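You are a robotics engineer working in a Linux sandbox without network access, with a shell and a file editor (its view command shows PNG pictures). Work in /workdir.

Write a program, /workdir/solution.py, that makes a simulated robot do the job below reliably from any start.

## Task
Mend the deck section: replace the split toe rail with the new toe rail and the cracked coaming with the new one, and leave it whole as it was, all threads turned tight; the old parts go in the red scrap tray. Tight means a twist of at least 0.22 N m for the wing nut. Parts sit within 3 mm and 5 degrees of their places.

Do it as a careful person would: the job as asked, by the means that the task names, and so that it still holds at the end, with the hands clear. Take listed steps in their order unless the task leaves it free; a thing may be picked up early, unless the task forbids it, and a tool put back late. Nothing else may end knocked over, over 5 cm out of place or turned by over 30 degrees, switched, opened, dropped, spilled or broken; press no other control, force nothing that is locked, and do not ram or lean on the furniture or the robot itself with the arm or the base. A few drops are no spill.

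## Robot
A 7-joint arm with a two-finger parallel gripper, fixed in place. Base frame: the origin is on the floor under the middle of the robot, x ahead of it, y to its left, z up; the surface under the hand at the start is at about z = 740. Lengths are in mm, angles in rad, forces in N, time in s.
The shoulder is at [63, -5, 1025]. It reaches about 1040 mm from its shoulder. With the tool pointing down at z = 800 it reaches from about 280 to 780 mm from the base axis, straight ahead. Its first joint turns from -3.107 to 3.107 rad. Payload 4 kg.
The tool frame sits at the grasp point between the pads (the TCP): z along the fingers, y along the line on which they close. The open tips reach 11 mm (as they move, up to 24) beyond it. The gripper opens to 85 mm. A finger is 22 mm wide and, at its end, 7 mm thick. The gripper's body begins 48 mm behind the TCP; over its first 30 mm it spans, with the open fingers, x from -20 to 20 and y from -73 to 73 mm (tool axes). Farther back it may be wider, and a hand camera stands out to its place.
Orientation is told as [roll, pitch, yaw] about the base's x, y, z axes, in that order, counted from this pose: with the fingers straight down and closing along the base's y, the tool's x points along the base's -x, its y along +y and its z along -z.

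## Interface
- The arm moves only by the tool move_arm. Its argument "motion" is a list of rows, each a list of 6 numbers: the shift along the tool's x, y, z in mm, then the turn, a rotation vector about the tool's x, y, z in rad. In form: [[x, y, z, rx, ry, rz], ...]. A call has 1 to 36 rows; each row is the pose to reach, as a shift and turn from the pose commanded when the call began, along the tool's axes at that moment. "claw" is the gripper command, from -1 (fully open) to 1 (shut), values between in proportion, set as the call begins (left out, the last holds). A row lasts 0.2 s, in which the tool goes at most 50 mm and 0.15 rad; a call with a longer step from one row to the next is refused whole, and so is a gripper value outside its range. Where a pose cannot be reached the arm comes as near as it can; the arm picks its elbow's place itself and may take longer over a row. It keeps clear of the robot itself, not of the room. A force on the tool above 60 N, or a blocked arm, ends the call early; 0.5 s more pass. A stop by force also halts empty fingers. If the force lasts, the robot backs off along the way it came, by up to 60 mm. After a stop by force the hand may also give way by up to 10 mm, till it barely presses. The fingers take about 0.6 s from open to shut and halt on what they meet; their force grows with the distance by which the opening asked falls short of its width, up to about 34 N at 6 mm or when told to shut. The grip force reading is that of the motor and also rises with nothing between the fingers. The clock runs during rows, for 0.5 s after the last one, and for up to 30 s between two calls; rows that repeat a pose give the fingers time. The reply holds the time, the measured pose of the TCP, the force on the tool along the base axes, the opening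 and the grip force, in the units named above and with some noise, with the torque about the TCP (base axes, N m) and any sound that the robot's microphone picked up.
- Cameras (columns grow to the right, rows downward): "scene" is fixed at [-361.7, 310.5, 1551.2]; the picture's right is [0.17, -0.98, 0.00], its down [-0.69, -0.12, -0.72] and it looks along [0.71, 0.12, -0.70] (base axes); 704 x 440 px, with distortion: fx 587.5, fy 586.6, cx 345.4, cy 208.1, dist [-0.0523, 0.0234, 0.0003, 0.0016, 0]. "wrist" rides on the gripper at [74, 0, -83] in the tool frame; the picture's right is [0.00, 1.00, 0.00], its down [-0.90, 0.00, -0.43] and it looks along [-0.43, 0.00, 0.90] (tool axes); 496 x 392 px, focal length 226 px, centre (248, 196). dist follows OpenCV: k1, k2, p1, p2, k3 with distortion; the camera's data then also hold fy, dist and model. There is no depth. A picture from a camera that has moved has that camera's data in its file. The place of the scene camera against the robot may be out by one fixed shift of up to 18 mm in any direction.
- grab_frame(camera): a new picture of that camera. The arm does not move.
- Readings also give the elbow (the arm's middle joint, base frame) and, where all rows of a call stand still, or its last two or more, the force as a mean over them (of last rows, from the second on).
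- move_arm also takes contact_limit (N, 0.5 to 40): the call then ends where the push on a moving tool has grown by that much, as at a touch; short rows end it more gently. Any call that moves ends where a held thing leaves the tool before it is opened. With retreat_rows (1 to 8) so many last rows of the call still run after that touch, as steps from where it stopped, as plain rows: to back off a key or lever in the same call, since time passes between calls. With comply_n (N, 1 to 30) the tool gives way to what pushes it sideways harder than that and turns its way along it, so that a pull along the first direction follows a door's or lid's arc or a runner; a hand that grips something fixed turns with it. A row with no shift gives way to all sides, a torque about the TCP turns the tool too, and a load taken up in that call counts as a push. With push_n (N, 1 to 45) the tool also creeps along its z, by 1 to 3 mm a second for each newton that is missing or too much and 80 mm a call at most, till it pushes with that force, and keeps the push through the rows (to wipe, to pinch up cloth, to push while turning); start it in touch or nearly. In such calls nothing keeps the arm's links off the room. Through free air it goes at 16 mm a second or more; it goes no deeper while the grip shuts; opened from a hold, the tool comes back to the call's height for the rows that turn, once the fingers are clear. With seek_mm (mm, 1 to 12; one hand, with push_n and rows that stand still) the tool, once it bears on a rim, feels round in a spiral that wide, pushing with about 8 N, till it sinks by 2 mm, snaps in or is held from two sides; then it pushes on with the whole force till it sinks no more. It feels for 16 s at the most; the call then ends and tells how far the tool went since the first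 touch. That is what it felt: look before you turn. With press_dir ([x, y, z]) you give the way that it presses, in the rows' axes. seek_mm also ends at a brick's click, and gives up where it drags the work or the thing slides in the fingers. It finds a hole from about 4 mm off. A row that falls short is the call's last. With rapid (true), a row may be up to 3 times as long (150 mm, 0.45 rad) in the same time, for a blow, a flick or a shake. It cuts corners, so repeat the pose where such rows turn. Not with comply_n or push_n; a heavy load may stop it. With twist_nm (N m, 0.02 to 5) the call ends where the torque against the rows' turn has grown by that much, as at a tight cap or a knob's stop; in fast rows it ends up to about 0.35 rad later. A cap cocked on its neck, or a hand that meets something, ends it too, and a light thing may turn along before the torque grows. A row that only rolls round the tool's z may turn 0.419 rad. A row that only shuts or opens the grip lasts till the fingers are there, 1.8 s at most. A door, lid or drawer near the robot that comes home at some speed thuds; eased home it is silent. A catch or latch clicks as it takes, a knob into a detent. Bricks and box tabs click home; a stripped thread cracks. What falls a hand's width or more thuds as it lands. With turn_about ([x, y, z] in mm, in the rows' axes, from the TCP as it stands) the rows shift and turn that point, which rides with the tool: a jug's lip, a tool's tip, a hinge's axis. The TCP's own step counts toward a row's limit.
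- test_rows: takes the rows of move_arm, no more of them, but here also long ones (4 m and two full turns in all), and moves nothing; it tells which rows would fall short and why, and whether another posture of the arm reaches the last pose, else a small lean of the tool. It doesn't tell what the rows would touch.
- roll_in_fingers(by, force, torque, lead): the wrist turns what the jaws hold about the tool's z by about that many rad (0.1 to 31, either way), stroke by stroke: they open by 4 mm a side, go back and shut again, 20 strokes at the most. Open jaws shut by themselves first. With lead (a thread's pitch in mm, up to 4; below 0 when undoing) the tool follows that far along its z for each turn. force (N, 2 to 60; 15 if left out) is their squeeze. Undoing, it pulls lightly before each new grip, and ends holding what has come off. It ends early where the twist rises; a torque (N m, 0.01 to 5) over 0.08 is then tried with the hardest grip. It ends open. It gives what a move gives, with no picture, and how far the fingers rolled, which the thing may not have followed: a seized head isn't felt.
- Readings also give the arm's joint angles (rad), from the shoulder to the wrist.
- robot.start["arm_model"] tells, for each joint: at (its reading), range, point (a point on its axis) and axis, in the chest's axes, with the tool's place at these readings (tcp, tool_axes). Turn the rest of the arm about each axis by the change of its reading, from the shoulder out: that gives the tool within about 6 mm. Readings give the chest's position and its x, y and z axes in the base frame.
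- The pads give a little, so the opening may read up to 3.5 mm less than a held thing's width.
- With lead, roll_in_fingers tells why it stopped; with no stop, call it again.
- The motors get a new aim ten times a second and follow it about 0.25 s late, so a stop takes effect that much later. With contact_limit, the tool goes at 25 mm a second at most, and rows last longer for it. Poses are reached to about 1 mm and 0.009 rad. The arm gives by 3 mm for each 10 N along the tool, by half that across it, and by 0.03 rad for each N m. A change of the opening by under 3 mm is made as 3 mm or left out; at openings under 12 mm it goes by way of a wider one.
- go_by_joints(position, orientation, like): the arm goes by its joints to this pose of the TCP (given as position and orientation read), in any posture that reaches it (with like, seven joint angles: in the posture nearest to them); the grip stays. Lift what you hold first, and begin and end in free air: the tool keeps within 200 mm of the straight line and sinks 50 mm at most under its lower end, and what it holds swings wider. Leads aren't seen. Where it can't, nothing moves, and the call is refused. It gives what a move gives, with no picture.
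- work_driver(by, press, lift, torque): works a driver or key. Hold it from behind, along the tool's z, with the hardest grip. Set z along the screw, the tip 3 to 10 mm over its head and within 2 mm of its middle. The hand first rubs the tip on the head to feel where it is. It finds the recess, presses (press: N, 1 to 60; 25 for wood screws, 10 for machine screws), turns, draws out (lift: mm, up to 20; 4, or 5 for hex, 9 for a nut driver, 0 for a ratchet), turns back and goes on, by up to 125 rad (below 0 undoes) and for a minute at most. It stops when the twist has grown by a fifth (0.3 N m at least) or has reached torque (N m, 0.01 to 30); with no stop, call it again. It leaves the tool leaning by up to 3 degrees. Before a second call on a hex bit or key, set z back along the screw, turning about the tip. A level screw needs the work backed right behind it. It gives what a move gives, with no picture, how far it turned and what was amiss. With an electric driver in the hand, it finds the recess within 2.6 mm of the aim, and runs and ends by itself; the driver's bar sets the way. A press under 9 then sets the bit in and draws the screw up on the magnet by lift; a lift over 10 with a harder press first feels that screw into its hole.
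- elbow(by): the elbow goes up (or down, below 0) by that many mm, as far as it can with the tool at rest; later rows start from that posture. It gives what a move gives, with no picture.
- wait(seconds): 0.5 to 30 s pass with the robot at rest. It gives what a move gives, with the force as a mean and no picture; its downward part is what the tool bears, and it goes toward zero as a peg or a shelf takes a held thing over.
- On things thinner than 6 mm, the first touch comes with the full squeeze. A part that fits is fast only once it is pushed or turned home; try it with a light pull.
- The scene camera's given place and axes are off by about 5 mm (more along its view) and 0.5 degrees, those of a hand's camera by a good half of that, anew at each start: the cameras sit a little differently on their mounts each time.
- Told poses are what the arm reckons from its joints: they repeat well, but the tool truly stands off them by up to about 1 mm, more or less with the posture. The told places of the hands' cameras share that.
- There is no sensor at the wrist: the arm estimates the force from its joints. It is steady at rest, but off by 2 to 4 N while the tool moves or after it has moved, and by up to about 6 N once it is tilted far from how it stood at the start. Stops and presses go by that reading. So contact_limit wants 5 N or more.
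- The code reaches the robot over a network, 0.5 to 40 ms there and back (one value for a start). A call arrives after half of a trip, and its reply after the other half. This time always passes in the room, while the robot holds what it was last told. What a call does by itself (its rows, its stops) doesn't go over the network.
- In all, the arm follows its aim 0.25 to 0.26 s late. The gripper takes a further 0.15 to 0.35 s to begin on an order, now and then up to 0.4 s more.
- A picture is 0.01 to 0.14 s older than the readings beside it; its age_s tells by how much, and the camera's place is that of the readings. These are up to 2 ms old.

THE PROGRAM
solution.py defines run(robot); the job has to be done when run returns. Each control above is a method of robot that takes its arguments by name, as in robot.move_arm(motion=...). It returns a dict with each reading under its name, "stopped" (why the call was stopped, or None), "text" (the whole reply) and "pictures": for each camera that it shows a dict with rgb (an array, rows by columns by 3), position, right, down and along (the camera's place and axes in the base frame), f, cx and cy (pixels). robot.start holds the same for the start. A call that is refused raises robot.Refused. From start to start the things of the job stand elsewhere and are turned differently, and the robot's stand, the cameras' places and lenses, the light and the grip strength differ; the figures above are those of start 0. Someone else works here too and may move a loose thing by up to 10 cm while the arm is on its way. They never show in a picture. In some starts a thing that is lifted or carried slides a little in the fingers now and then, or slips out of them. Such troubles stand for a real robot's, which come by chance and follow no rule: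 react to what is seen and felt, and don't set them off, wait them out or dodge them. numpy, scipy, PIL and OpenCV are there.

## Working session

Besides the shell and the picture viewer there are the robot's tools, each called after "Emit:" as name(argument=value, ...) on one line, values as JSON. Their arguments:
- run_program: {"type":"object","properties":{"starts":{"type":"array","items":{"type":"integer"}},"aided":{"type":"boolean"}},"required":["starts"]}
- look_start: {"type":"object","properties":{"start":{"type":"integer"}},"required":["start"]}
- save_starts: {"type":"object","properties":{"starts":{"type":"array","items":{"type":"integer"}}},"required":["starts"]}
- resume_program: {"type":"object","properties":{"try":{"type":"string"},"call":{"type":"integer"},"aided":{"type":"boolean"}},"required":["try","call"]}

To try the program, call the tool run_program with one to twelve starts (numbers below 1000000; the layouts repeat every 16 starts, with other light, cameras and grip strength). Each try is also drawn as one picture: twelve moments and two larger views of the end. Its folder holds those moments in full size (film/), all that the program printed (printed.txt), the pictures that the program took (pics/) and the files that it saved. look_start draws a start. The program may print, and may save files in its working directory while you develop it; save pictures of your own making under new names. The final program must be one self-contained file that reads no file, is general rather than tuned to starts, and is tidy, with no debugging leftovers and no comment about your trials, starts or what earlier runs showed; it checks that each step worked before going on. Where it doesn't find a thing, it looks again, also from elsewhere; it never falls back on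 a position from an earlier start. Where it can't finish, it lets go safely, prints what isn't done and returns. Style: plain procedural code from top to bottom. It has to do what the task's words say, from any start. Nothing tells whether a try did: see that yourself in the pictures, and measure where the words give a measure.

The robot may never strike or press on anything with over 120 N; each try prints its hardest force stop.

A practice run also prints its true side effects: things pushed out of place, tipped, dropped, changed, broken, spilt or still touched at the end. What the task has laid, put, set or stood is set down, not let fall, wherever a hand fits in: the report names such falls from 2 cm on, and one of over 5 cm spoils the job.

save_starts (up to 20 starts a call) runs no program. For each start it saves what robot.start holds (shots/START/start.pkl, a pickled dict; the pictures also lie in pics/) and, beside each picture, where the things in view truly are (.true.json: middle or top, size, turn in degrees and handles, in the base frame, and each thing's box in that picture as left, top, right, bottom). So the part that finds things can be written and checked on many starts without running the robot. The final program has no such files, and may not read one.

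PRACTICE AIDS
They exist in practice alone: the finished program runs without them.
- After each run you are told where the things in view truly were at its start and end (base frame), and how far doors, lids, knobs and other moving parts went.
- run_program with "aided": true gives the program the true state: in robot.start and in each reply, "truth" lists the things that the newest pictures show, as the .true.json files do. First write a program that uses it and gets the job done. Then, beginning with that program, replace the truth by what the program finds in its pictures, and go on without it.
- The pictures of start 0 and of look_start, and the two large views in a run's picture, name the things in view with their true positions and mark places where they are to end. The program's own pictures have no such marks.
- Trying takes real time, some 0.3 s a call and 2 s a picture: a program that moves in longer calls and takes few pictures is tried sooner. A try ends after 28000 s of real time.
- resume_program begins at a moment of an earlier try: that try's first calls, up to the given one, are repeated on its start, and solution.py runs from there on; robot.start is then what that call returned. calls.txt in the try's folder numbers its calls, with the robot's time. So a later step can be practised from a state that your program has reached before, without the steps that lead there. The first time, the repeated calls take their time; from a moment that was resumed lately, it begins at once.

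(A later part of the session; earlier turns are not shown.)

```bash
cd /workdir; D=$(ls -d runs/* | tail -1); echo $D; cut -c1-400 $D/printed.txt; ls $D/pics
```

```text
runs/003_start0
 t 0.0 p [385.9, 250.4, 1117.9] o [0.0, -0.002, -0.002] F [0.0, 0.0, 0.0] T [0.0, 0.0, 0.0] w 85.2 0.1 q [0.511, 0.239, -0.188, 1.356, 0.045, 1.548, 2.443] stop None ['scene', 'wrist']
go t 2.1 p [216.8, 287.5, 940.3] o [-0.003, 0.0, -0.784] F [-0.7, -1.4, -1.4] T [0.36, -0.08, 0.13] w 85.2 0.0 q [0.846, 0.197, -0.258, 2.023, 0.061, 0.932, 1.222] stop None []
go t 3.7 p [217.8, 288.9, 774.9] o [0.0, 0.002, -0.782] F [-1.9, -0.8, -2.0] T [0.06, -0.32, 0.01] w 85.2 0.1 q [0.965, 0.571, -0.134, 2.234, 0.211, 0.347, 1.082] stop None []
grip t 5.2 p [217.7, 288.8, 775.0] o [0.002, 0.002, -0.782] F [-2.5, -0.9, -1.9] T [0.16, -0.45, 0.04] w 85.2 0.2 q [0.967, 0.569, -0.133, 2.238, 0.211, 0.344, 1.082] stop None []
touch t 8.9 p [217.4, 288.9, 750.7] o [0.003, 0.001, -0.791] F [-3.0, -1.9, 1.1] T [0.35, -0.56, 0.04] w 85.2 0.2 q [0.997, 0.637, -0.096, 2.251, 0.229, 0.257, 1.054] stop stopped in row 16: the force on the tool changed by as much as was asked; the commanded pose now lies on the row's line, as far along as the tool got []
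 t 10.5 p [217.4, 289.0, 750.7] o [0.003, 0.001, -0.791] F [-3.1, -1.6, 1.3] T [0.31, -0.55, 0.04] w 85.2 0.6 q [0.995, 0.637, -0.098, 2.251, 0.229, 0.258, 1.054] stop None []
go t 11.7 p [216.6, 288.0, 774.5] o [0.0, -0.005, -0.782] F [-0.6, -1.5, -0.2] T [0.39, 0.01, -0.03] w 50.3 0.1 q [0.977, 0.571, -0.129, 2.238, 0.222, 0.347, 1.063] stop None []
grip t 13.2 p [216.6, 287.9, 774.4] o [0.0, -0.005, -0.782] F [-0.6, -1.4, -0.2] T [0.37, 0.02, -0.02] w 50.3 0.0 q [0.977, 0.571, -0.129, 2.239, 0.222, 0.346, 1.063] stop None []
touch t 15.9 p [217.4, 288.0, 760.7] o [0.002, -0.002, -0.784] F [-0.2, -0.7, -1.9] T [0.28, -0.01, 0.07] w 50.3 0.1 q [0.983, 0.607, -0.117, 2.248, 0.236, 0.295, 1.056] stop stopped in row 11: the force on the tool changed by as much as was asked; the commanded pose now lies on the row's line, as far along as the tool got []
 t 17.4 p [217.4, 288.2, 760.7] o [0.002, 0.0, -0.784] F [-0.5, -0.6, -2.0] T [0.25, -0.01, 0.08] w 50.3 0.1 q [0.981, 0.609, -0.117, 2.246, 0.236, 0.297, 1.056] stop None []
go t 18.6 p [216.8, 288.0, 775.1] o [-0.005, 0.005, -0.784] F [0.9, -2.6, -2.0] T [0.48, 0.06, -0.07] w 32.5 0.0 q [0.949, 0.571, -0.152, 2.234, 0.222, 0.353, 1.072] stop None []
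grip t 20.2 p [216.7, 287.9, 775.1] o [-0.005, 0.005, -0.784] F [0.7, -2.6, -1.9] T [0.48, 0.04, -0.07] w 32.5 0.1 q [0.949, 0.571, -0.152, 2.236, 0.222, 0.353, 1.072] stop None []
touch t 22.3 p [217.4, 287.6, 763.6] o [-0.005, 0.003, -0.784] F [-1.1, -0.9, -0.1] T [0.23, -0.25, 0.06] w 32.5 0.1 q [0.96, 0.604, -0.136, 2.241, 0.234, 0.312, 1.063] stop stopped in row 8: the force on the tool changed by as much as was asked; the commanded pose now lies on the row's line, as far along as the tool got []
 t 23.8 p [217.3, 287.7, 763.6] o [-0.005, 0.003, -0.784] F [-1.2, -0.8, -0.4] T [0.22, -0.25, 0.06] w 32.5 0.0 q [0.96, 0.604, -0.136, 2.241, 0.234, 0.314, 1.063] stop None []
go t 25.0 p [216.7, 288.3, 774.9] o [0.002, 0.0, -0.784] F [0.2, -0.9, -0.4] T [0.28, 0.02, -0.03] w 17.2 0.0 q [0.965, 0.569, -0.141, 2.239, 0.23, 0.344, 1.058] stop None []
grip t 26.6 p [216.6, 288.2, 774.9] o [0.002, 0.0, -0.784] F [0.2, -0.9, -0.5] T [0.27, 0.01, -0.03] w 17.2 0.0 q [0.965, 0.569, -0.141, 2.239, 0.23, 0.344, 1.058] stop None []
touch t 28.7 p [217.0, 288.6, 764.4] o [0.001, 0.0, -0.793] F [-1.3, -1.3, 1.6] T [0.31, -0.14, 0.11] w 17.2 0.0 q [0.977, 0.599, -0.126, 2.244, 0.237, 0.309, 1.042] stop stopped in row 8: the force on the tool changed by as much as was asked; the commanded pose now lies on the row's line, as far along as the tool got []
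 t 30.2 p [217.0, 288.5, 764.4] o [0.001, -0.002, -0.793] F [-1.3, -1.4, 1.4] T [0.3, -0.14, 0.11] w 17.2 0.0 q [0.977, 0.599, -0.126, 2.244, 0.237, 0.309, 1.042] stop None []
go t 31.4 p [217.5, 288.2, 774.9] o [0.002, 0.0, -0.783] F [-0.2, -0.4, -0.8] T [0.14, -0.25, 0.07] w 6.8 0.0 q [0.96, 0.569, -0.145, 2.239, 0.236, 0.346, 1.054] stop None []
grip t 32.9 p [217.4, 288.1, 774.8] o [0.002, -0.002, -0.783] F [-0.1, -0.6, -0.8] T [0.16, -0.23, 0.06] w 6.8 0.1 q [0.96, 0.571, -0.143, 2.239, 0.236, 0.346, 1.054] stop None []
touch t 34.9 p [217.7, 288.2, 764.1] o [0.002, 0.0, -0.783] F [0.7, -1.6, 0.1] T [0.35, 0.06, 0.2] w 6.8 0.0 q [0.97, 0.6, -0.129, 2.243, 0.246, 0.311, 1.045] stop stopped in row 7: the force on the tool changed by as much as was asked; the commanded pose now lies on the row's line, as far along as the tool got []
 t 36.5 p [217.8, 288.1, 764.2] o [0.002, -0.002, -0.783] F [0.9, -1.8, -0.1] T [0.35, 0.08, 0.21] w 6.8 0.0 q [0.97, 0.6, -0.129, 2.244, 0.246, 0.309, 1.045] stop None []
go t 38.1 p [216.8, 288.5, 940.0] o [0.003, -0.002, -0.783] F [-0.5, -0.3, -2.4] T [0.22, -0.02, 0.12] w 6.8 0.0 q [0.801, 0.201, -0.314, 2.025, 0.08, 0.925, 1.199] stop None []
go t 40.2 p [366.0, 294.8, 919.4] o [-0.005, 0.004, -0.784] F [0.6, 0.0, 0.2] T [0.12, 0.06, 0.02] w 34.9 0.1 q [0.613, 0.426, -0.206, 1.765, 0.099, 0.965, 1.499] stop None []
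fine t 41.9 p [365.6, 295.1, 857.2] o [0.004, -0.002, -0.793] F [-1.0, -2.3, -2.0] T [0.4, -0.04, -0.03] w 34.9 0.1 q [0.63, 0.522, -0.192, 1.857, 0.138, 0.775, 1.454] stop None []
fine t 42.6 p [365.6, 295.0, 857.0] o [-0.005, 0.004, -0.784] F [-1.3, -1.9, -0.9] T [0.35, -0.15, 0.0] w 34.9 0.0 q [0.623, 0.525, -0.199, 1.848, 0.134, 0.785, 1.468] stop None []
fine t 43.3 p [366.2, 296.4, 857.0] o [0.002, -0.002, -0.784] F [-0.7, -1.2, -0.6] T [0.26, -0.08, 0.01] w 34.9 0.0 q [0.63, 0.524, -0.194, 1.852, 0.14, 0.777, 1.459] stop None []
pic  [('wing nut', [224.0, 436.0, 840.0], -45.0, 0), ('wing nut', [366.0, 295.0, 840.0], -45.0, 0), ('wing nut', [302.0, 514.0, 888.0], -45.0, 0), ('wing nut', [443.0, 373.0, 888.0], -45.0, 0)]
grip t 45.3 p [365.4, 295.4, 857.0] o [0.0, -0.002, -0.784] F [-2.6, -3.6, -0.2] T [0.28, 0.13, -0.01] w 15.6 33.8 q [0.628, 0.524, -0.195, 1.854, 0.14, 0.778, 1.459] stop None []
pic  [('wing nut', [224.0, 436.0, 840.0], -45.0, 0), ('wing nut', [366.0, 295.0, 840.0], -45.0, 0), ('wing nut', [302.0, 514.0, 888.0], -45.0, 0), ('wing nut', [443.0, 373.0, 888.0], -45.0, 0)]
roll t 119.3 p [365.9, 295.1, 860.7] o [-0.005, -0.01, 1.339] F [-1.6, -2.5, -0.9] T [0.5, -0.29, -0.11] w 44.0 0.0 q [0.087, 0.799, -1.105, 1.841, 0.838, 1.04, 2.946] stop None []
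    {'stopped': None, 'mean force': [-1.64, -2.41, -0.98], 'fingers rolled': -10.838, 'strokes': 7}
pic  [('wing nut', [224.0, 436.0, 840.0], -45.0, 0), ('wing nut', [366.0, 295.0, 842.0], 55.0, 0), ('wing nut', [302.0, 514.0, 888.0], -45.0, 0), ('wing nut', [443.0, 373.0, 888.0], -45.0, 0)]
roll t 202.3 p [365.3, 294.8, 863.6] o [0.019, 0.002, -0.862] F [-0.8, -0.3, 0.6] T [0.15, -0.05, 0.12] w 22.4 0.1 q [0.349, 0.574, -0.604, 1.857, 0.435, 0.826, 1.107] stop None []
    {'stopped': None, 'mean force': [-0.93, -0.22, 0.74], 'fingers rolled': -10.402, 'strokes': 8}
pic  [('wing nut', [224.0, 436.0, 840.0], -45.0, 0), ('wing nut', [366.0, 295.0, 842.0], -29.0, 0), ('wing nut', [302.0, 514.0, 888.0], -45.0, 0), ('wing nut', [443.0, 373.0, 888.0], -45.0, 0)]
roll t 246.3 p [365.5, 294.7, 867.1] o [0.024, 0.019, -1.731] F [-2.8, -0.8, 0.4] T [0.16, -0.16, 0.06] w 7.1 33.5 q [0.492, 0.515, -0.393, 1.868, 0.284, 0.782, 0.374] stop the grip shut on nothing []
    {'stopped': 'the grip shut on nothing', 'mean force': [-2.53, -0.98, 0.48], 'fingers rolled': -5.411, 'strokes': 3}
pic  [('wing nut', [224.0, 436.0, 840.0], -45.0, 0), ('wing nut', [366.0, 295.0, 842.0], -99.0, 0), ('wing nut', [302.0, 514.0, 888.0], -45.0, 0), ('wing nut', [443.0, 373.0, 888.0], -45.0, 0)]
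go t 248.3 p [365.6, 295.1, 887.7] o [0.004, -0.002, -0.785] F [-1.1, -0.5, -1.8] T [0.14, -0.18, 0.09] w 0.0 27.3 q [0.305, 0.557, -0.674, 1.808, 0.429, 0.922, 1.187] stop stopped in row 7: the held thing left the tool; the commanded pose is now the measured one []
pic  [('wing nut', [224.0, 436.0, 840.0], -45.0, 0), ('wing nut', [366.0, 295.0, 842.0], -57.0, 0), ('wing nut', [302.0, 514.0, 888.0], -45.0, 0), ('wing nut', [443.0, 373.0, 888.0], -45.0, 0)]
go t 249.3 p [365.4, 295.1, 947.7] o [0.004, 0.0, -0.787] F [-0.7, -1.2, -0.1] T [0.34, -0.1, -0.1] w 0.0 27.4 q [0.264, 0.473, -0.726, 1.714, 0.351, 1.084, 1.253] stop None []
pic  [('wing nut', [224.0, 436.0, 840.0], -45.0, 0), ('wing nut', [366.0, 295.0, 842.0], -57.0, 0), ('wing nut', [302.0, 514.0, 888.0], -45.0, 0), ('wing nut', [443.0, 373.0, 888.0], -45.0, 0)]
000_scene.json
000_scene.png
000_wrist.json
000_wrist.png
034_wrist.json
034_wrist.png
037_wrist.json
037_wrist.png
040_wrist.json
040_wrist.png
043_wrist.json
043_wrist.png
046_wrist.json
046_wrist.png
048_wrist.json
048_wrist.png
050_wrist.json
050_wrist.png
```

```bash
cd /workdir; cat > dev/crop.py <<'EOF'
import sys,cv2,numpy as np
out=sys.argv[1]; cols=int(sys.argv[2]); sc=float(sys.argv[3]); x0,y0,x1,y1=map(int,sys.argv[4].split(',')); fs=sys.argv[5:]
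ims=[]
for f in fs:
    i=cv2.imread(f)[y0:y1,x0:x1]; i=cv2.resize(i,None,fx=sc,fy=sc,interpolation=cv2.INTER_CUBIC if sc>1 else cv2.INTER_AREA)
    cv2.putText(i,f.split('/')[-1][:-4],(4,14),0,0.5,(0,255,255),1); ims.append(i)
while len(ims)%cols: ims.append(np.zeros_like(ims[0]))
cv2.imwrite(out,np.vstack([np.hstack(ims[k:k+cols]) for k in range(0,len(ims),cols)]))
EOF
P=runs/003_start0/pics; python3 dev/crop.py /tmp/a.png 3 3.5 178,170,318,310 $P/0{34,37,40,43,46,48}_wrist.png
```

```text
(no output)
```

View /tmp/a.png

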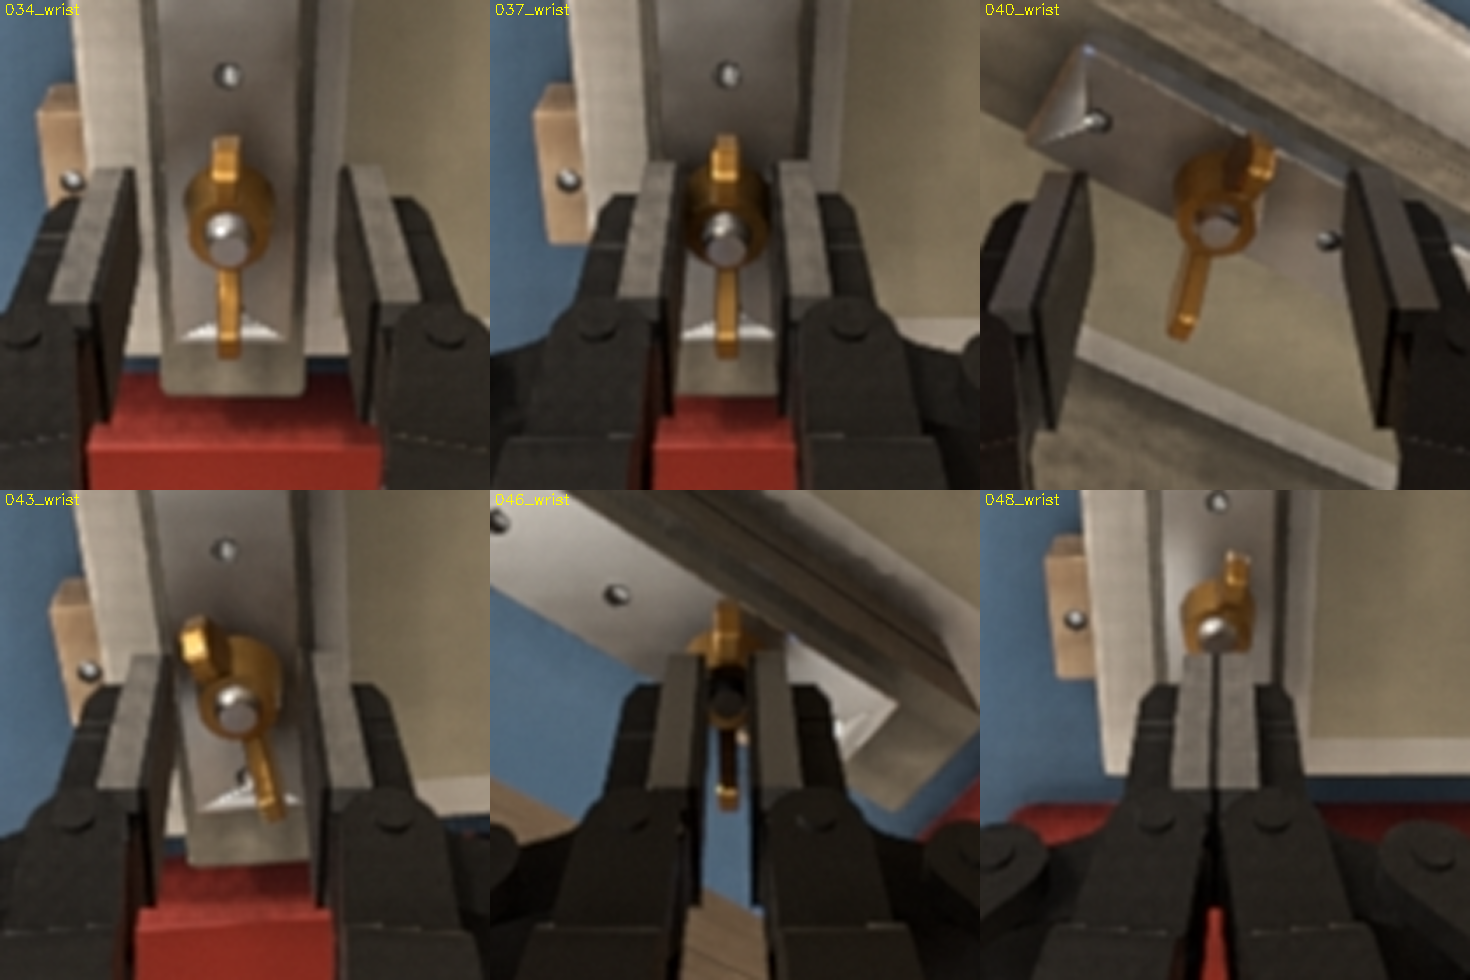

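```bash
cd /workdir; cat > dev/lib0.py <<'EOF'
import numpy as np, cv2, time, pickle
from scipy.spatial.transform import Rotation as Rot
np.set_printoptions(precision=2, suppress=True, linewidth=160)
R0 = np.diag([-1., 1., -1.])
S = {}
def rot_of(o): return Rot.from_euler('xyz', o).as_matrix() @ R0
def down(yaw, pitch=0.): return Rot.from_euler('z', yaw).as_matrix() @ Rot.from_euler('y', pitch).as_matrix() @ R0
def near(r):
    ts = [t for t in r.get('truth', []) if 'centre' in t and any(k in t['name'] for k in S.get('show', ['nut']))]
    if not ts: return ''
    t = min(ts, key=lambda t: np.linalg.norm(np.array(t['centre']) - S['p']))
    return f"{t['name'][:9]} {t['centre']} {t['yaw']} {t['tilt']}"
def note(r, tag=''):
    S['r'] = r; S['p'] = np.array(r['position'], float); S['R'] = rot_of(r['orientation'])
    if 'cp' not in S or r['stopped']: S['cp'] = S['p'].copy(); S['cR'] = S['R'].copy()
    if tag != '-':
        q = r['joint angles']
        print(tag, r['t'], r['position'], r['orientation'], 'F', r['force'], 'Tz', r['ft_torque'][2], 'w', r['gripper_width'], 'q3,7', q[2], q[6], '|', near(r), '|', (r['stopped'] or '')[:70])
    return r
def rows_to(p, R, step=40, ang=0.14):
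    d = S['cR'].T @ (np.array(p, float) - S['cp']); w = Rot.from_matrix(S['cR'].T @ R).as_rotvec()
    n = int(max(1, np.ceil(np.linalg.norm(d) / step), np.ceil(np.linalg.norm(w) / ang)))
    return [list(np.r_[d, w] * (i + 1) / n) for i in range(n)]
def send(rows, tag, **k):
    r = S['robot'].move_arm(motion=rows, **k)
    S['cp'] = S['cp'] + S['cR'] @ np.array(rows[-1][:3]); S['cR'] = S['cR'] @ Rot.from_rotvec(rows[-1][3:]).as_matrix()
    return note(r, tag)
def go(p, R, tag='go', step=40, **k):
    return send(rows_to(p, R, step), tag, **k)
def turn(ang, dz, tag='turn', per=0.4, pre=0, **k):
    n = int(np.ceil(abs(ang)/per))
    return send([[0]*6]*pre + [[0,0,-dz*(i+1)/n,0,0,-ang*(i+1)/n] for i in range(n)], tag, **k)
def grip(c, n=1, tag='grip'):
    return send([[0]*6]*n, tag, claw=c)
def things(r, name): return [t for t in r['truth'] if t['name'] == name]
def claw(w): return 1 - 2*w/85.
def pic(tag=''):
    r = S['robot'].grab_frame(camera='wrist')
    print('pic', tag, near(r))
    return r
EOF
cat dev/lib0.py > solution.py; cat >> solution.py <<'EOF'
def run(robot):
    S['robot'] = robot
    note(robot.start)
    tr = things(robot.start, 'sheet track')[0]
    c = np.array(tr['centre']); a = np.radians(tr['yaw'])
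    u = np.array([np.cos(a), np.sin(a), 0]); v = np.array([-u[1], u[0], 0])
    n = c + u*100; n[2] = 830
    go(n + [0,0,150], down(a), claw=claw(50))
    turn(-np.pi, 0)
    R = down(a - np.pi)
    go(n + [0,0,27], R); pic()
    for i in range(24):
        grip(1, tag='shut')
        turn(np.pi, 0.625)
        send([[0,0,-2,0,0,0]], 'pull')
        send([[0,0,2,0,0,0]], '-')
        if i % 4 == 3: pic()
        grip(claw(50), tag='-')
        turn(-np.pi, 0, tag='back')
        ts = min(things(S['r'], 'wing nut'), key=lambda t: np.linalg.norm(np.array(t['centre']) - S['p']))
        if ts['tilt'] > 5: break
    pic()
EOF
```

```text
(no output)
```

Emit:
run_program(starts=[0], aided=true)

```text
start 0: the program ran to its end; ended at 252 s after 155 calls; force stops 0; side effects: none; picture: runs/004_start0/film.png
truly, at the start (base frame, mm): new toe rail middle [205.0, 627.0, 759.0], turned 49.0 degrees; sheet track middle [295.0, 366.0, 825.0], turned -45.0 degrees; new coaming middle [156.0, 725.0, 782.0], turned 32.0 degrees; coaming cap middle [373.0, 443.0, 872.0], turned -45.0 degrees; wing nut middle [224.0, 436.0, 840.0], turned -45.0 degrees; wing nut middle [366.0, 295.0, 840.0], turned -45.0 degrees; wing nut middle [302.0, 514.0, 888.0], turned -45.0 degrees; wing nut middle [443.0, 373.0, 888.0], turned -45.0 degrees; split toe rail middle [295.0, 366.0, 801.0], turned -45.0 degrees; cracked coaming middle [373.0, 443.0, 824.0], turned -45.0 degrees; red scrap tray top [583.0, 209.0, 744.0], turned -45.0 degrees; red scrap tray middle [583.0, 209.0, 757.0], turned -45.0 degrees
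truly, at the end (base frame, mm): new toe rail middle [205.0, 627.0, 759.0], turned 49.0 degrees; sheet track middle [295.0, 366.0, 825.0], turned -45.0 degrees; new coaming middle [156.0, 725.0, 782.0], turned 32.0 degrees; coaming cap middle [373.0, 443.0, 872.0], turned -45.0 degrees; wing nut middle [224.0, 436.0, 840.0], turned -45.0 degrees; wing nut middle [365.0, 295.0, 848.0], turned -45.0 degrees; wing nut middle [302.0, 514.0, 888.0], turned -45.0 degrees; wing nut middle [443.0, 373.0, 888.0], turned -45.0 degrees; split toe rail middle [295.0, 366.0, 801.0], turned -45.0 degrees; cracked coaming middle [373.0, 443.0, 824.0], turned -45.0 degrees; red scrap tray top [583.0, 209.0, 744.0], turned -45.0 degrees; red scrap tray middle [583.0, 209.0, 757.0], turned -45.0 degrees; leaflet middle [616.0, 660.0, 873.0], turned -34.0 degrees
869.4] [-0.001, 0.0, 2.354] F [-1.0, -1.5, 0.7] Tz -0.09 w 13.3 q3,7 1.424 -0.63 | wing nut [365.0, 295.0, 848.0] -66.0 0 | 
turn 214.3 [366.0, 294.7, 870.3] [0.003, -0.006, -0.784] F [1.1, -2.1, -1.1] Tz 0.02 w 13.3 q3,7 -0.915 0.981 | wing nut [365.0, 295.0, 849.0] 114.0 0 | 
pull 215.1 [365.8, 294.5, 871.2] [0.004, -0.005, -0.785] F [3.3, -1.2, -1.5] Tz -0.04 w 13.3 q3,7 -0.915 0.981 | wing nut [365.0, 295.0, 850.0] 114.0 0 | 
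back 220.5 [365.3, 294.8, 869.5] [-0.002, -0.004, 2.358] F [-0.6, -1.4, -1.3] Tz 0.12 w 50.3 q3,7 1.422 -0.623 | wing nut [365.0, 295.0, 848.0] 114.0 0 | 
shut 223.0 [365.3, 294.8, 869.6] [-0.002, -0.004, 2.358] F [0.0, -1.5, -1.3] Tz 0.14 w 13.3 q3,7 1.422 -0.623 | wing nut [365.0, 295.0, 848.0] 114.0 0 | 
turn 225.8 [365.7, 295.3, 870.0] [-0.002, 0.0, -0.784] F [-1.2, -1.9, 0.2] Tz 0.01 w 13.3 q3,7 -0.908 0.991 | wing nut [365.0, 295.0, 849.0] -66.0 0 | 
pull 226.5 [365.8, 295.1, 872.2] [0.0, 0.0, -0.784] F [-2.2, -2.1, -0.2] Tz -0.16 w 13.3 q3,7 -0.909 0.995 | wing nut [365.0, 295.0, 851.0] -66.0 0 | 
back 231.7 [365.0, 294.7, 870.3] [0.0, -0.002, 2.361] F [-1.0, -4.0, -1.0] Tz 0.06 w 50.3 q3,7 1.422 -0.625 | wing nut [365.0, 295.0, 848.0] -66.0 0 | 
shut 234.0 [366.2, 294.6, 870.3] [0.002, 0.0, 2.354] F [-0.1, -3.8, 1.1] Tz 0.02 w 13.3 q3,7 1.422 -0.634 | wing nut [365.0, 295.0, 848.0] -65.0 0 | 
turn 236.9 [365.9, 295.0, 870.7] [0.002, 0.0, -0.782] F [-0.2, -1.3, -0.2] Tz -0.05 w 13.3 q3,7 -0.915 0.991 | wing nut [366.0, 295.0, 848.0] 115.0 0 | 
pull 237.6 [365.7, 294.9, 872.9] [0.0, 0.0, -0.784] F [-1.8, -1.9, -1.4] Tz -0.04 w 13.3 q3,7 -0.915 0.993 | wing nut [366.0, 294.0, 851.0] 115.0 0 | 
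back 242.4 [365.1, 295.9, 870.4] [0.0, 0.0, 2.355] F [-1.3, -3.1, -1.6] Tz 0.08 w 50.0 q3,7 1.422 -0.635 | wing nut [365.0, 294.0, 848.0] 115.0 0 | 
shut 243.8 [365.1, 295.8, 870.8] [0.002, 0.0, 2.355] F [-1.7, -3.0, 0.0] Tz -0.02 w 13.3 q3,7 1.422 -0.637 | wing nut [366.0, 295.0, 848.0] 115.0 0 | 
turn 246.4 [366.4, 294.4, 871.2] [0.002, 0.0, -0.784] F [0.7, -3.4, -0.9] Tz -0.05 w 13.3 q3,7 -0.909 0.995 | wing nut [365.0, 295.0, 849.0] -64.0 0 | 
pull 247.1 [366.1, 294.7, 873.2] [0.002, -0.003, -0.783] F [1.0, -2.4, -1.6] Tz -0.16 w 13.3 q3,7 -0.909 0.995 | wing nut [365.0, 295.0, 850.0] -64.0 0 | 
pic  wing nut [365.0, 295.0, 848.0] -45.0 0
back 252.3 [365.7, 296.1, 871.9] [-0.002, 0.0, 2.356] F [-0.4, -0.4, -1.0] Tz -0.02 w 50.3 q3,7 1.433 -0.632 | wing nut [365.0, 295.0, 848.0] -45.0 0 | 
pic  wing nut [365.0, 295.0, 848.0] -45.0 0
```

```bash
cd /workdir; D=$(ls -d runs/* | tail -1); echo $D; cut -c1-200 $D/printed.txt | head -75; ls $D/pics/*png
```

```text
runs/004_start0
 0.0 [385.9, 250.4, 1117.9] [0.0, -0.002, -0.002] F [0.0, 0.0, 0.0] Tz 0.0 w 85.2 q3,7 -0.188 2.443 | wing nut [443.0, 373.0, 888.0] -45.0 0 | 
go 1.7 [364.7, 294.9, 979.9] [0.0, 0.0, -0.784] F [-0.8, 0.5, -1.9] Tz -0.01 w 50.3 q3,7 -0.108 1.552 | wing nut [366.0, 295.0, 840.0] -45.0 0 | 
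turn 4.8 [365.8, 295.0, 980.1] [-0.004, 0.0, 2.353] F [-0.7, -0.2, 0.2] Tz -0.01 w 50.3 q3,7 1.602 -0.742 | wing nut [366.0, 295.0, 840.0] -45.0 0 | 
go 6.1 [365.6, 294.8, 856.9] [0.0, -0.004, 2.357] F [-0.5, -2.3, 0.6] Tz 0.16 w 50.3 q3,7 1.426 -0.595 | wing nut [366.0, 295.0, 840.0] -45.0 0 | 
pic  wing nut [366.0, 295.0, 840.0] -45.0 0
shut 7.7 [365.3, 295.0, 857.2] [-0.002, -0.004, 2.358] F [-1.3, -2.4, 0.1] Tz 0.17 w 15.6 q3,7 1.426 -0.595 | wing nut [366.0, 295.0, 840.0] -45.0 0 | 
turn 10.3 [366.0, 294.7, 857.7] [0.004, -0.005, -0.783] F [0.8, -1.5, -1.5] Tz -0.06 w 15.6 q3,7 -0.878 0.974 | wing nut [366.0, 295.0, 841.0] 134.0 0 | 
pull 11.1 [366.1, 294.7, 857.7] [0.002, -0.005, -0.783] F [1.9, -1.4, -6.3] Tz -0.08 w 15.6 q3,7 -0.876 0.976 | wing nut [366.0, 295.0, 841.0] 134.0 0 | 
back 16.3 [365.7, 294.4, 857.6] [0.0, -0.004, 2.362] F [-0.3, 0.3, -1.9] Tz 0.01 w 50.3 q3,7 1.426 -0.592 | wing nut [366.0, 295.0, 841.0] 134.0 0 | 
shut 18.4 [365.7, 294.4, 857.7] [-0.002, -0.004, 2.362] F [-0.6, -0.2, -1.8] Tz 0.01 w 15.6 q3,7 1.426 -0.592 | wing nut [366.0, 295.0, 841.0] 134.0 0 | 
turn 21.0 [365.9, 295.0, 858.4] [0.002, -0.004, -0.78] F [-2.0, 0.9, -1.8] Tz 0.04 w 15.6 q3,7 -0.878 0.984 | wing nut [366.0, 295.0, 842.0] -46.0 0 | 
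pull 21.8 [365.9, 295.0, 858.4] [0.002, -0.004, -0.784] F [0.6, 1.8, -7.0] Tz 0.05 w 15.6 q3,7 -0.874 0.983 | wing nut [366.0, 295.0, 842.0] -47.0 0 | 
back 27.2 [365.3, 294.3, 857.8] [0.0, -0.003, 2.36] F [-2.9, -1.2, 0.1] Tz 0.05 w 50.3 q3,7 1.426 -0.595 | wing nut [366.0, 295.0, 842.0] -47.0 0 | 
shut 28.5 [365.6, 294.5, 857.9] [0.0, -0.003, 2.36] F [-0.7, -0.1, 0.6] Tz 0.04 w 15.6 q3,7 1.424 -0.595 | wing nut [366.0, 295.0, 842.0] -47.0 0 | 
turn 32.0 [365.9, 294.8, 859.1] [0.0, 0.0, -0.785] F [0.4, -0.4, 0.4] Tz 0.13 w 15.6 q3,7 -0.876 0.986 | wing nut [366.0, 295.0, 842.0] 131.0 0 | 
pull 32.8 [365.9, 294.8, 859.2] [0.0, 0.0, -0.785] F [1.5, 0.6, -4.1] Tz 0.14 w 15.6 q3,7 -0.876 0.986 | wing nut [366.0, 295.0, 842.0] 131.0 0 | 
back 37.6 [364.9, 296.2, 858.7] [0.0, -0.002, 2.356] F [-2.4, -0.6, -0.4] Tz 0.06 w 50.3 q3,7 1.426 -0.604 | wing nut [366.0, 295.0, 842.0] 131.0 0 | 
shut 39.1 [364.9, 295.3, 858.5] [0.0, -0.002, 2.356] F [-2.7, -0.9, -1.8] Tz 0.13 w 15.6 q3,7 1.426 -0.602 | wing nut [366.0, 295.0, 842.0] 131.0 0 | 
turn 41.9 [366.5, 294.2, 859.3] [0.002, -0.002, -0.785] F [0.9, -1.8, -1.8] Tz -0.04 w 15.6 q3,7 -0.876 0.986 | wing nut [366.0, 295.0, 843.0] -50.0 0 | 
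pull 42.6 [366.5, 294.2, 859.4] [-0.001, 0.0, -0.786] F [1.7, -1.2, -6.0] Tz -0.01 w 15.6 q3,7 -0.876 0.988 | wing nut [366.0, 295.0, 843.0] -50.0 0 | 
pic  wing nut [366.0, 295.0, 843.0] -50.0 0
back 48.1 [365.4, 294.8, 859.3] [0.002, -0.005, 2.358] F [-0.8, -0.8, -1.3] Tz 0.09 w 50.3 q3,7 1.424 -0.6 | wing nut [366.0, 295.0, 843.0] -50.0 0 | 
shut 49.4 [365.9, 294.5, 859.5] [0.002, -0.005, 2.36] F [0.0, 1.2, -0.3] Tz 0.0 w 15.6 q3,7 1.422 -0.599 | wing nut [366.0, 295.0, 843.0] -50.0 0 | 
turn 52.1 [365.8, 295.0, 860.8] [0.002, -0.002, -0.782] F [-3.4, -0.2, -0.9] Tz 0.05 w 15.1 q3,7 -0.885 0.983 | wing nut [366.0, 295.0, 844.0] 124.0 0 | 
pull 52.8 [365.8, 295.0, 860.8] [0.0, -0.003, -0.785] F [-2.9, -1.0, -3.6] Tz 0.08 w 15.1 q3,7 -0.881 0.983 | wing nut [366.0, 295.0, 844.0] 124.0 0 | 
back 57.5 [365.1, 294.6, 859.9] [-0.003, -0.003, 2.356] F [-1.9, -1.6, -0.5] Tz -0.01 w 50.0 q3,7 1.429 -0.599 | wing nut [366.0, 295.0, 844.0] 124.0 0 | 
shut 58.8 [365.4, 294.7, 859.8] [-0.003, -0.003, 2.356] F [-1.0, -1.2, 0.0] Tz 0.0 w 15.6 q3,7 1.428 -0.599 | wing nut [366.0, 295.0, 844.0] 124.0 0 | 
turn 61.5 [365.5, 295.2, 860.8] [0.003, -0.002, -0.78] F [-2.0, 2.0, -0.6] Tz 0.12 w 14.5 q3,7 -0.888 0.981 | wing nut [366.0, 295.0, 844.0] -67.0 0 | 
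pull 62.2 [365.5, 295.2, 860.8] [0.002, 0.0, -0.783] F [-1.3, 3.3, -5.5] Tz 0.12 w 14.5 q3,7 -0.887 0.983 | wing nut [366.0, 295.0, 844.0] -67.0 0 | 
back 67.0 [365.6, 295.0, 860.3] [-0.004, 0.0, 2.358] F [0.0, -0.8, -0.2] Tz -0.05 w 50.3 q3,7 1.429 -0.6 | wing nut [366.0, 295.0, 844.0] -67.0 0 | 
shut 68.5 [365.7, 294.8, 860.3] [-0.002, -0.002, 2.36] F [0.0, -1.1, 0.0] Tz -0.04 w 14.8 q3,7 1.428 -0.6 | wing nut [366.0, 295.0, 844.0] -67.0 0 | 
turn 71.2 [365.9, 295.0, 861.2] [0.0, -0.003, -0.78] F [-2.2, -0.1, -1.3] Tz -0.03 w 14.5 q3,7 -0.881 0.988 | wing nut [366.0, 295.0, 845.0] 113.0 0 | 
pull 71.9 [365.9, 295.0, 861.2] [-0.002, -0.003, -0.784] F [1.3, 0.6, -7.2] Tz -0.02 w 14.5 q3,7 -0.88 0.988 | wing nut [366.0, 295.0, 845.0] 112.0 0 | 
back 76.6 [365.0, 295.1, 861.1] [-0.002, -0.002, 2.361] F [-0.1, -2.5, -0.9] Tz -0.11 w 49.6 q3,7 1.428 -0.6 | wing nut [366.0, 295.0, 845.0] 112.0 0 | 
shut 78.1 [365.5, 294.9, 861.2] [-0.002, -0.002, 2.354] F [0.5, 0.7, -0.4] Tz -0.1 w 14.5 q3,7 1.426 -0.607 | wing nut [366.0, 295.0, 845.0] 112.0 0 | 
turn 81.5 [366.0, 294.7, 862.0] [0.007, 0.002, -0.784] F [1.5, -1.3, 0.1] Tz -0.11 w 14.5 q3,7 -0.885 0.988 | wing nut [366.0, 295.0, 845.0] -68.0 0 | 
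pull 82.2 [366.0, 294.7, 862.1] [0.005, 0.0, -0.784] F [2.1, -0.4, -3.7] Tz -0.1 w 14.5 q3,7 -0.885 0.988 | wing nut [366.0, 295.0, 845.0] -68.0 0 | 
pic  wing nut [366.0, 295.0, 845.0] -68.0 0
back 87.5 [365.2, 295.0, 861.7] [-0.001, -0.004, 2.36] F [-0.5, 0.2, -1.5] Tz -0.02 w 50.3 q3,7 1.426 -0.602 | wing nut [366.0, 295.0, 845.0] -68.0 0 | 
shut 89.0 [365.5, 294.8, 861.8] [-0.003, -0.004, 2.36] F [0.5, -0.1, -1.5] Tz 0.01 w 14.5 q3,7 1.426 -0.6 | wing nut [366.0, 295.0, 845.0] -68.0 0 | 
turn 91.7 [366.3, 294.5, 862.5] [0.002, 0.0, -0.78] F [0.5, 0.1, -1.4] Tz -0.05 w 14.5 q3,7 -0.89 0.988 | wing nut [366.0, 295.0, 846.0] 112.0 0 | 
pull 92.4 [366.3, 294.6, 862.5] [0.0, 0.0, -0.782] F [1.9, 0.6, -6.2] Tz -0.02 w 14.5 q3,7 -0.89 0.99 | wing nut [366.0, 295.0, 846.0] 112.0 0 | 
back 97.0 [365.4, 295.3, 862.8] [0.0, 0.003, 2.356] F [-0.6, 0.0, -0.2] Tz 0.04 w 50.8 q3,7 1.429 -0.614 | wing nut [366.0, 295.0, 846.0] 112.0 0 | 
shut 98.1 [365.8, 294.6, 862.3] [0.002, 0.0, 2.353] F [0.7, -1.1, 1.2] Tz 0.16 w 14.5 q3,7 1.426 -0.616 | wing nut [366.0, 295.0, 846.0] 112.0 0 | 
turn 100.7 [365.7, 294.8, 863.1] [0.003, -0.002, -0.782] F [-3.7, -0.6, -1.0] Tz -0.1 w 14.5 q3,7 -0.894 0.981 | wing nut [366.0, 295.0, 847.0] -68.0 0 | 
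pull 101.5 [365.8, 294.8, 863.1] [0.0, 0.0, -0.784] F [-2.9, -1.0, -5.6] Tz -0.08 w 14.5 q3,7 -0.894 0.984 | wing nut [366.0, 295.0, 847.0] -68.0 0 | 
back 106.2 [365.1, 295.8, 863.0] [-0.005, 0.0, 2.354] F [-1.3, -0.5, -1.4] Tz -0.04 w 50.3 q3,7 1.429 -0.614 | wing nut [366.0, 295.0, 847.0] -68.0 0 | 
shut 107.7 [365.9, 294.3, 862.5] [-0.005, 0.0, 2.354] F [0.4, 0.7, -0.7] Tz -0.01 w 14.8 q3,7 1.426 -0.609 | wing nut [366.0, 295.0, 847.0] -68.0 0 | 
turn 110.4 [365.7, 295.0, 863.5] [0.004, 0.0, -0.78] F [-2.6, 2.0, 1.0] Tz 0.03 w 14.8 q3,7 -0.894 0.988 | wing nut [366.0, 295.0, 847.0] 112.0 0 | 
pull 111.2 [365.7, 295.0, 863.5] [0.002, 0.002, -0.782] F [-1.7, 3.1, -3.4] Tz 0.04 w 14.8 q3,7 -0.894 0.99 | wing nut [366.0, 295.0, 847.0] 112.0 0 | 
back 116.0 [365.3, 295.5, 863.4] [0.0, -0.002, 2.358] F [-0.4, -0.3, -1.3] Tz -0.09 w 49.6 q3,7 1.424 -0.613 | wing nut [366.0, 295.0, 847.0] 112.0 0 | 
shut 118.1 [365.5, 294.8, 863.7] [-0.002, -0.002, 2.356] F [-1.5, -1.9, 0.7] Tz -0.05 w 14.5 q3,7 1.424 -0.614 | wing nut [366.0, 295.0, 847.0] 112.0 0 | 
turn 120.7 [365.9, 294.6, 864.4] [0.0, -0.003, -0.784] F [-1.3, -4.0, 0.6] Tz 0.09 w 14.5 q3,7 -0.894 0.984 | wing nut [366.0, 295.0, 848.0] -68.0 0 | 
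pull 121.5 [366.0, 294.7, 864.5] [-0.004, -0.003, -0.785] F [-0.1, -4.0, -4.4] Tz 0.09 w 14.5 q3,7 -0.892 0.984 | wing nut [366.0, 295.0, 848.0] -68.0 0 | 
pic  wing nut [366.0, 295.0, 848.0] -68.0 0
back 127.0 [365.1, 294.7, 864.1] [0.004, 0.0, 2.358] F [-1.5, -0.2, 0.6] Tz 0.08 w 50.3 q3,7 1.422 -0.618 | wing nut [366.0, 295.0, 848.0] -68.0 0 | 
shut 128.3 [365.3, 294.9, 864.1] [0.004, 0.0, 2.358] F [-0.4, -0.1, 1.1] Tz 0.07 w 14.5 q3,7 1.422 -0.618 | wing nut [366.0, 295.0, 848.0] -68.0 0 | 
turn 131.0 [366.2, 294.3, 865.2] [0.0, 0.0, -0.785] F [-1.3, 1.3, 1.5] Tz -0.04 w 14.5 q3,7 -0.897 0.99 | wing nut [366.0, 295.0, 849.0] 112.0 0 | 
pull 132.5 [365.8, 295.4, 866.1] [0.0, 0.0, -0.784] F [-1.2, -0.2, 0.7] Tz -0.03 w 14.5 q3,7 -0.895 0.991 | wing nut [365.0, 295.0, 850.0] 112.0 0 | 
back 137.7 [365.4, 294.4, 865.2] [-0.002, -0.003, 2.36] F [-1.4, -2.1, -0.5] Tz -0.05 w 49.6 q3,7 1.422 -0.611 | wing nut [365.0, 295.0, 848.0] 112.0 0 | 
shut 140.0 [365.5, 294.9, 865.2] [-0.002, -0.003, 2.36] F [-0.9, -2.6, 0.2] Tz -0.07 w 14.5 q3,7 1.422 -0.614 | wing nut [365.0, 295.0, 848.0] 114.0 0 | 
turn 142.6 [365.9, 294.7, 866.0] [-0.001, 0.0, -0.783] F [-1.4, 0.4, 0.0] Tz 0.04 w 14.5 q3,7 -0.897 0.99 | wing nut [366.0, 294.0, 849.0] -66.0 0 | 
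pull 143.4 [365.5, 294.8, 867.0] [0.0, -0.002, -0.785] F [-2.3, -0.6, -0.6] Tz -0.11 w 14.5 q3,7 -0.895 0.99 | wing nut [365.0, 295.0, 850.0] -66.0 0 | 
back 148.8 [365.7, 294.3, 865.4] [0.0, -0.003, 2.356] F [-1.4, -0.9, 0.0] Tz -0.05 w 50.3 q3,7 1.424 -0.614 | wing nut [365.0, 295.0, 848.0] -66.0 0 | 
shut 151.1 [365.9, 294.8, 865.4] [0.0, -0.002, 2.356] F [0.0, -2.6, 0.3] Tz -0.05 w 14.5 q3,7 1.424 -0.618 | wing nut [365.0, 295.0, 848.0] -66.0 0 | 
turn 153.7 [365.9, 294.6, 866.5] [0.0, 0.002, -0.78] F [-1.4, -0.6, 0.5] Tz -0.01 w 14.5 q3,7 -0.901 0.995 | wing nut [366.0, 294.0, 849.0] 114.0 0 | 
pull 154.4 [365.6, 294.8, 868.1] [0.0, 0.002, -0.784] F [0.1, -0.6, 0.3] Tz 0.0 w 14.5 q3,7 -0.901 0.997 | wing nut [366.0, 294.0, 851.0] 114.0 0 | 
back 159.7 [366.0, 294.8, 865.7] [-0.003, 0.002, 2.356] F [-0.4, -2.0, -0.4] Tz -0.13 w 50.3 q3,7 1.424 -0.62 | wing nut [365.0, 295.0, 848.0] 113.0 0 | 
shut 161.0 [366.1, 294.6, 865.6] [0.002, -0.003, 2.355] F [0.9, -2.1, -0.7] Tz 0.0 w 14.5 q3,7 1.421 -0.621 | wing nut [366.0, 295.0, 848.0] 113.0 0 | 
turn 163.7 [366.3, 294.3, 866.5] [-0.002, 0.003, -0.783] F [-0.6, -0.8, -1.0] Tz -0.12 w 14.5 q3,7 -0.897 0.998 | wing nut [366.0, 294.0, 849.0] -66.0 0 | 
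pull 165.1 [365.8, 295.2, 868.3] [0.0, 0.002, -0.782] F [-1.3, -3.4, -2.3] Tz -0.21 w 14.5 q3,7 -0.895 0.998 | wing nut [365.0, 295.0, 851.0] -66.0 0 | 
pic  wing nut [365.0, 295.0, 849.0] -66.0 0
back 170.4 [365.2, 294.8, 866.9] [0.0, -0.003, 2.36] F [-0.1, -1.0, 0.2] Tz 0.03 w 50.3 q3,7 1.422 -0.618 | wing nut [365.0, 295.0, 848.0] -67.0 0 | 
shut 172.3 [365.2, 294.8, 866.9] [0.0, -0.003, 2.36] F [-0.2, -1.1, -1.0] Tz 0.07 w 13.9 q3,7 1.422 -0.618 | wing nut [365.0, 295.0, 848.0] -65.0 0 | 
turn 175.1 [365.8, 295.3, 867.0] [0.002, 0.0, -0.787] F [-0.7, -3.8, -1.5] Tz 0.17 w 13.9 q3,7 -0.901 0.984 | wing nut [366.0, 295.0, 848.0] 114.0 0 | 
runs/004_start0/pics/000_scene.png
runs/004_start0/pics/000_wrist.png
runs/004_start0/pics/005_wrist.png
runs/004_start0/pics/034_wrist.png
runs/004_start0/pics/066_wrist.png
runs/004_start0/pics/097_wrist.png
runs/004_start0/pics/127_wrist.png
runs/004_start0/pics/156_wrist.png
runs/004_start0/pics/184_wrist.png
runs/004_start0/pics/188_wrist.png
```

```bash
cd /workdir; grep -n " 13[0-9]\.[0-9] s" runs/004_start0/calls.txt; cat dev/lib0.py > solution.py; cat >> solution.py <<'EOF'
def run(robot):
    S['robot'] = robot
    note(robot.start)
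    a = -np.pi/4
    u = np.array([np.cos(a), np.sin(a), 0]); v = np.array([-u[1], u[0], 0])
    c = v*467 - u*50
    n = c + u*100; n[2] = 830
    R = down(a)
    pic()
    go(S['p'] + [0,0,12], R, step=4); pic()
    go(S['p'] + [0,0,50], R); pic()
    park = c - v*110; park[2] = 740
    go(park + [0,0,180], R)
    go(park + [0,0,36], R)
    go(park + [0,0,20], R, step=2, contact_limit=5)
    grip(claw(35)); pic()
    go(park + [0,0,70], R); pic()
    go(park + [0,0,27], R); grip(1); pic()
    go(park + [0,0,180], R)
    go(n + [0,0,90], R)
    go(n + [0,0,47], R); pic()
    go(n + [0,0,28], R, step=2, contact_limit=5); pic()
    z = S['p'][2]
    for i in range(18):
        r = turn(-np.pi, -0.625, twist_nm=0.35, per=0.3)
        if r['stopped']: break
        grip(claw(50), tag='-')
        turn(np.pi, 0, tag='-')
        grip(1, tag='shut')
    pic()
    for i in range(25):
        r = turn(-0.06, 0); print(r['text'].split('\n')[-3:] if 'sound' in r['text'] else '')
    pic()
EOF
```

```text
81:81 131.0 s move_arm
82:82 132.5 s move_arm
83:83 133.2 s move_arm
84:84 134.3 s move_arm
85:85 137.7 s move_arm
```

Emit:
resume_program(try="004_start0", call=82, aided=true)

```text
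start 0: the program ran to its end; ended at 260 s after 89 calls; force stops 0; side effects: edge nut is still touched; picture: runs/005_start0/film.png
truly, at the start (base frame, mm): new toe rail middle [205.0, 627.0, 759.0], turned 49.0 degrees; sheet track middle [295.0, 366.0, 825.0], turned -45.0 degrees; new coaming middle [156.0, 725.0, 782.0], turned 32.0 degrees; coaming cap middle [373.0, 443.0, 872.0], turned -45.0 degrees; wing nut middle [224.0, 436.0, 840.0], turned -45.0 degrees; wing nut middle [366.0, 295.0, 840.0], turned -45.0 degrees; wing nut middle [302.0, 514.0, 888.0], turned -45.0 degrees; wing nut middle [443.0, 373.0, 888.0], turned -45.0 degrees; split toe rail middle [295.0, 366.0, 801.0], turned -45.0 degrees; cracked coaming middle [373.0, 443.0, 824.0], turned -45.0 degrees; red scrap tray top [583.0, 209.0, 744.0], turned -45.0 degrees; red scrap tray middle [583.0, 209.0, 757.0], turned -45.0 degrees
truly, at the end (base frame, mm): new toe rail middle [205.0, 627.0, 759.0], turned 49.0 degrees; sheet track middle [295.0, 366.0, 825.0], turned -45.0 degrees; new coaming middle [156.0, 725.0, 782.0], turned 32.0 degrees; coaming cap middle [373.0, 443.0, 872.0], turned -45.0 degrees; wing nut middle [224.0, 436.0, 840.0], turned -45.0 degrees; wing nut middle [366.0, 295.0, 841.0], turned -69.0 degrees; wing nut middle [302.0, 514.0, 888.0], turned -45.0 degrees; wing nut middle [443.0, 373.0, 888.0], turned -45.0 degrees; split toe rail middle [295.0, 366.0, 801.0], turned -45.0 degrees; cracked coaming middle [373.0, 443.0, 824.0], turned -45.0 degrees; red scrap tray top [583.0, 209.0, 744.0], turned -45.0 degrees; red scrap tray middle [583.0, 209.0, 757.0], turned -45.0 degrees; leaflet middle [616.0, 660.0, 873.0], turned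 -34.0 degrees

turn 249.1 [365.0, 294.8, 857.7] [-0.004, 0.002, -3.059] F [-0.5, 2.5, -0.9] Tz 0.05 w 14.5 q3,7 0.195 -0.553 | wing nut [366.0, 295.0, 841.0] -17.0 0 | 

turn 249.8 [365.0, 294.8, 857.7] [-0.003, 0.002, -3.124] F [-1.3, 3.8, -1.2] Tz -0.05 w 14.5 q3,7 0.213 -0.606 | wing nut [366.0, 295.0, 841.0] -21.0 0 | 

turn 250.6 [365.0, 294.9, 857.7] [-0.003, 0.002, 3.102] F [1.1, 2.2, -0.5] Tz 0.03 w 14.5 q3,7 0.227 -0.653 | wing nut [366.0, 295.0, 841.0] -24.0 0 | 

turn 251.3 [365.0, 294.9, 857.7] [-0.003, 0.002, 3.039] F [0.1, 1.3, -0.8] Tz 0.22 w 14.5 q3,7 0.243 -0.703 | wing nut [366.0, 295.0, 841.0] -28.0 0 | 

turn 252.0 [365.0, 295.0, 857.7] [-0.005, 0.002, 2.979] F [1.0, 1.8, 0.4] Tz 0.21 w 14.5 q3,7 0.26 -0.754 | wing nut [366.0, 295.0, 841.0] -31.0 0 | 

turn 252.7 [365.0, 295.0, 857.7] [-0.005, 0.002, 2.92] F [-1.3, 2.0, -0.1] Tz 0.04 w 14.5 q3,7 0.274 -0.801 | wing nut [366.0, 295.0, 841.0] -35.0 0 | 

turn 253.4 [365.0, 295.1, 857.7] [-0.005, 0.002, 2.864] F [-0.8, 1.6, -0.1] Tz 0.02 w 14.5 q3,7 0.29 -0.848 | wing nut [366.0, 295.0, 841.0] -38.0 0 | 

turn 254.2 [365.1, 295.1, 857.7] [-0.005, 0.0, 2.801] F [-1.3, 2.4, -0.7] Tz 0.07 w 14.5 q3,7 0.305 -0.901 | wing nut [366.0, 295.0, 841.0] -42.0 0 | 

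turn 254.9 [365.1, 295.1, 857.7] [-0.007, 0.0, 2.737] F [-0.1, 2.8, -1.3] Tz 0.11 w 14.5 q3,7 0.321 -0.953 | wing nut [366.0, 295.0, 841.0] -45.0 0 | 

turn 255.6 [365.1, 295.2, 857.7] [-0.007, 0.0, 2.679] F [-0.1, 2.0, 0.2] Tz -0.01 w 14.5 q3,7 0.337 -0.998 | wing nut [366.0, 295.0, 841.0] -48.0 0 | 

turn 256.4 [365.1, 295.2, 857.6] [-0.007, -0.002, 2.621] F [0.4, 1.1, -1.2] Tz -0.04 w 14.5 q3,7 0.353 -1.045 | wing nut [366.0, 295.0, 841.0] -52.0 0 | 

turn 257.1 [365.1, 295.3, 857.6] [-0.008, -0.002, 2.562] F [-1.1, 0.7, -0.5] Tz 0.02 w 14.5 q3,7 0.368 -1.096 | wing nut [366.0, 295.0, 841.0] -55.0 0 | 

turn 257.8 [364.9, 295.3, 857.8] [-0.003, -0.002, 2.498] F [-1.5, 2.4, 1.4] Tz -0.05 w 14.5 q3,7 0.386 -1.152 | wing nut [366.0, 295.0, 841.0] -59.0 0 | 

turn 258.5 [364.9, 295.3, 857.8] [-0.005, -0.002, 2.442] F [-1.8, 2.6, 1.7] Tz -0.01 w 14.5 q3,7 0.4 -1.196 | wing nut [366.0, 295.0, 841.0] -62.0 0 | 

turn 259.2 [365.0, 295.3, 857.8] [-0.007, -0.004, 2.382] F [0.1, 3.1, 0.9] Tz 0.02 w 14.5 q3,7 0.414 -1.243 | wing nut [366.0, 295.0, 841.0] -65.0 0 | 

turn 260.0 [365.0, 295.3, 857.8] [-0.007, -0.005, 2.32] F [-1.6, 1.4, -0.3] Tz 0.04 w 14.5 q3,7 0.431 -1.293 | wing nut [366.0, 295.0, 841.0] -69.0 0 | 

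pic  wing nut [366.0, 295.0, 841.0] -69.0 0
```

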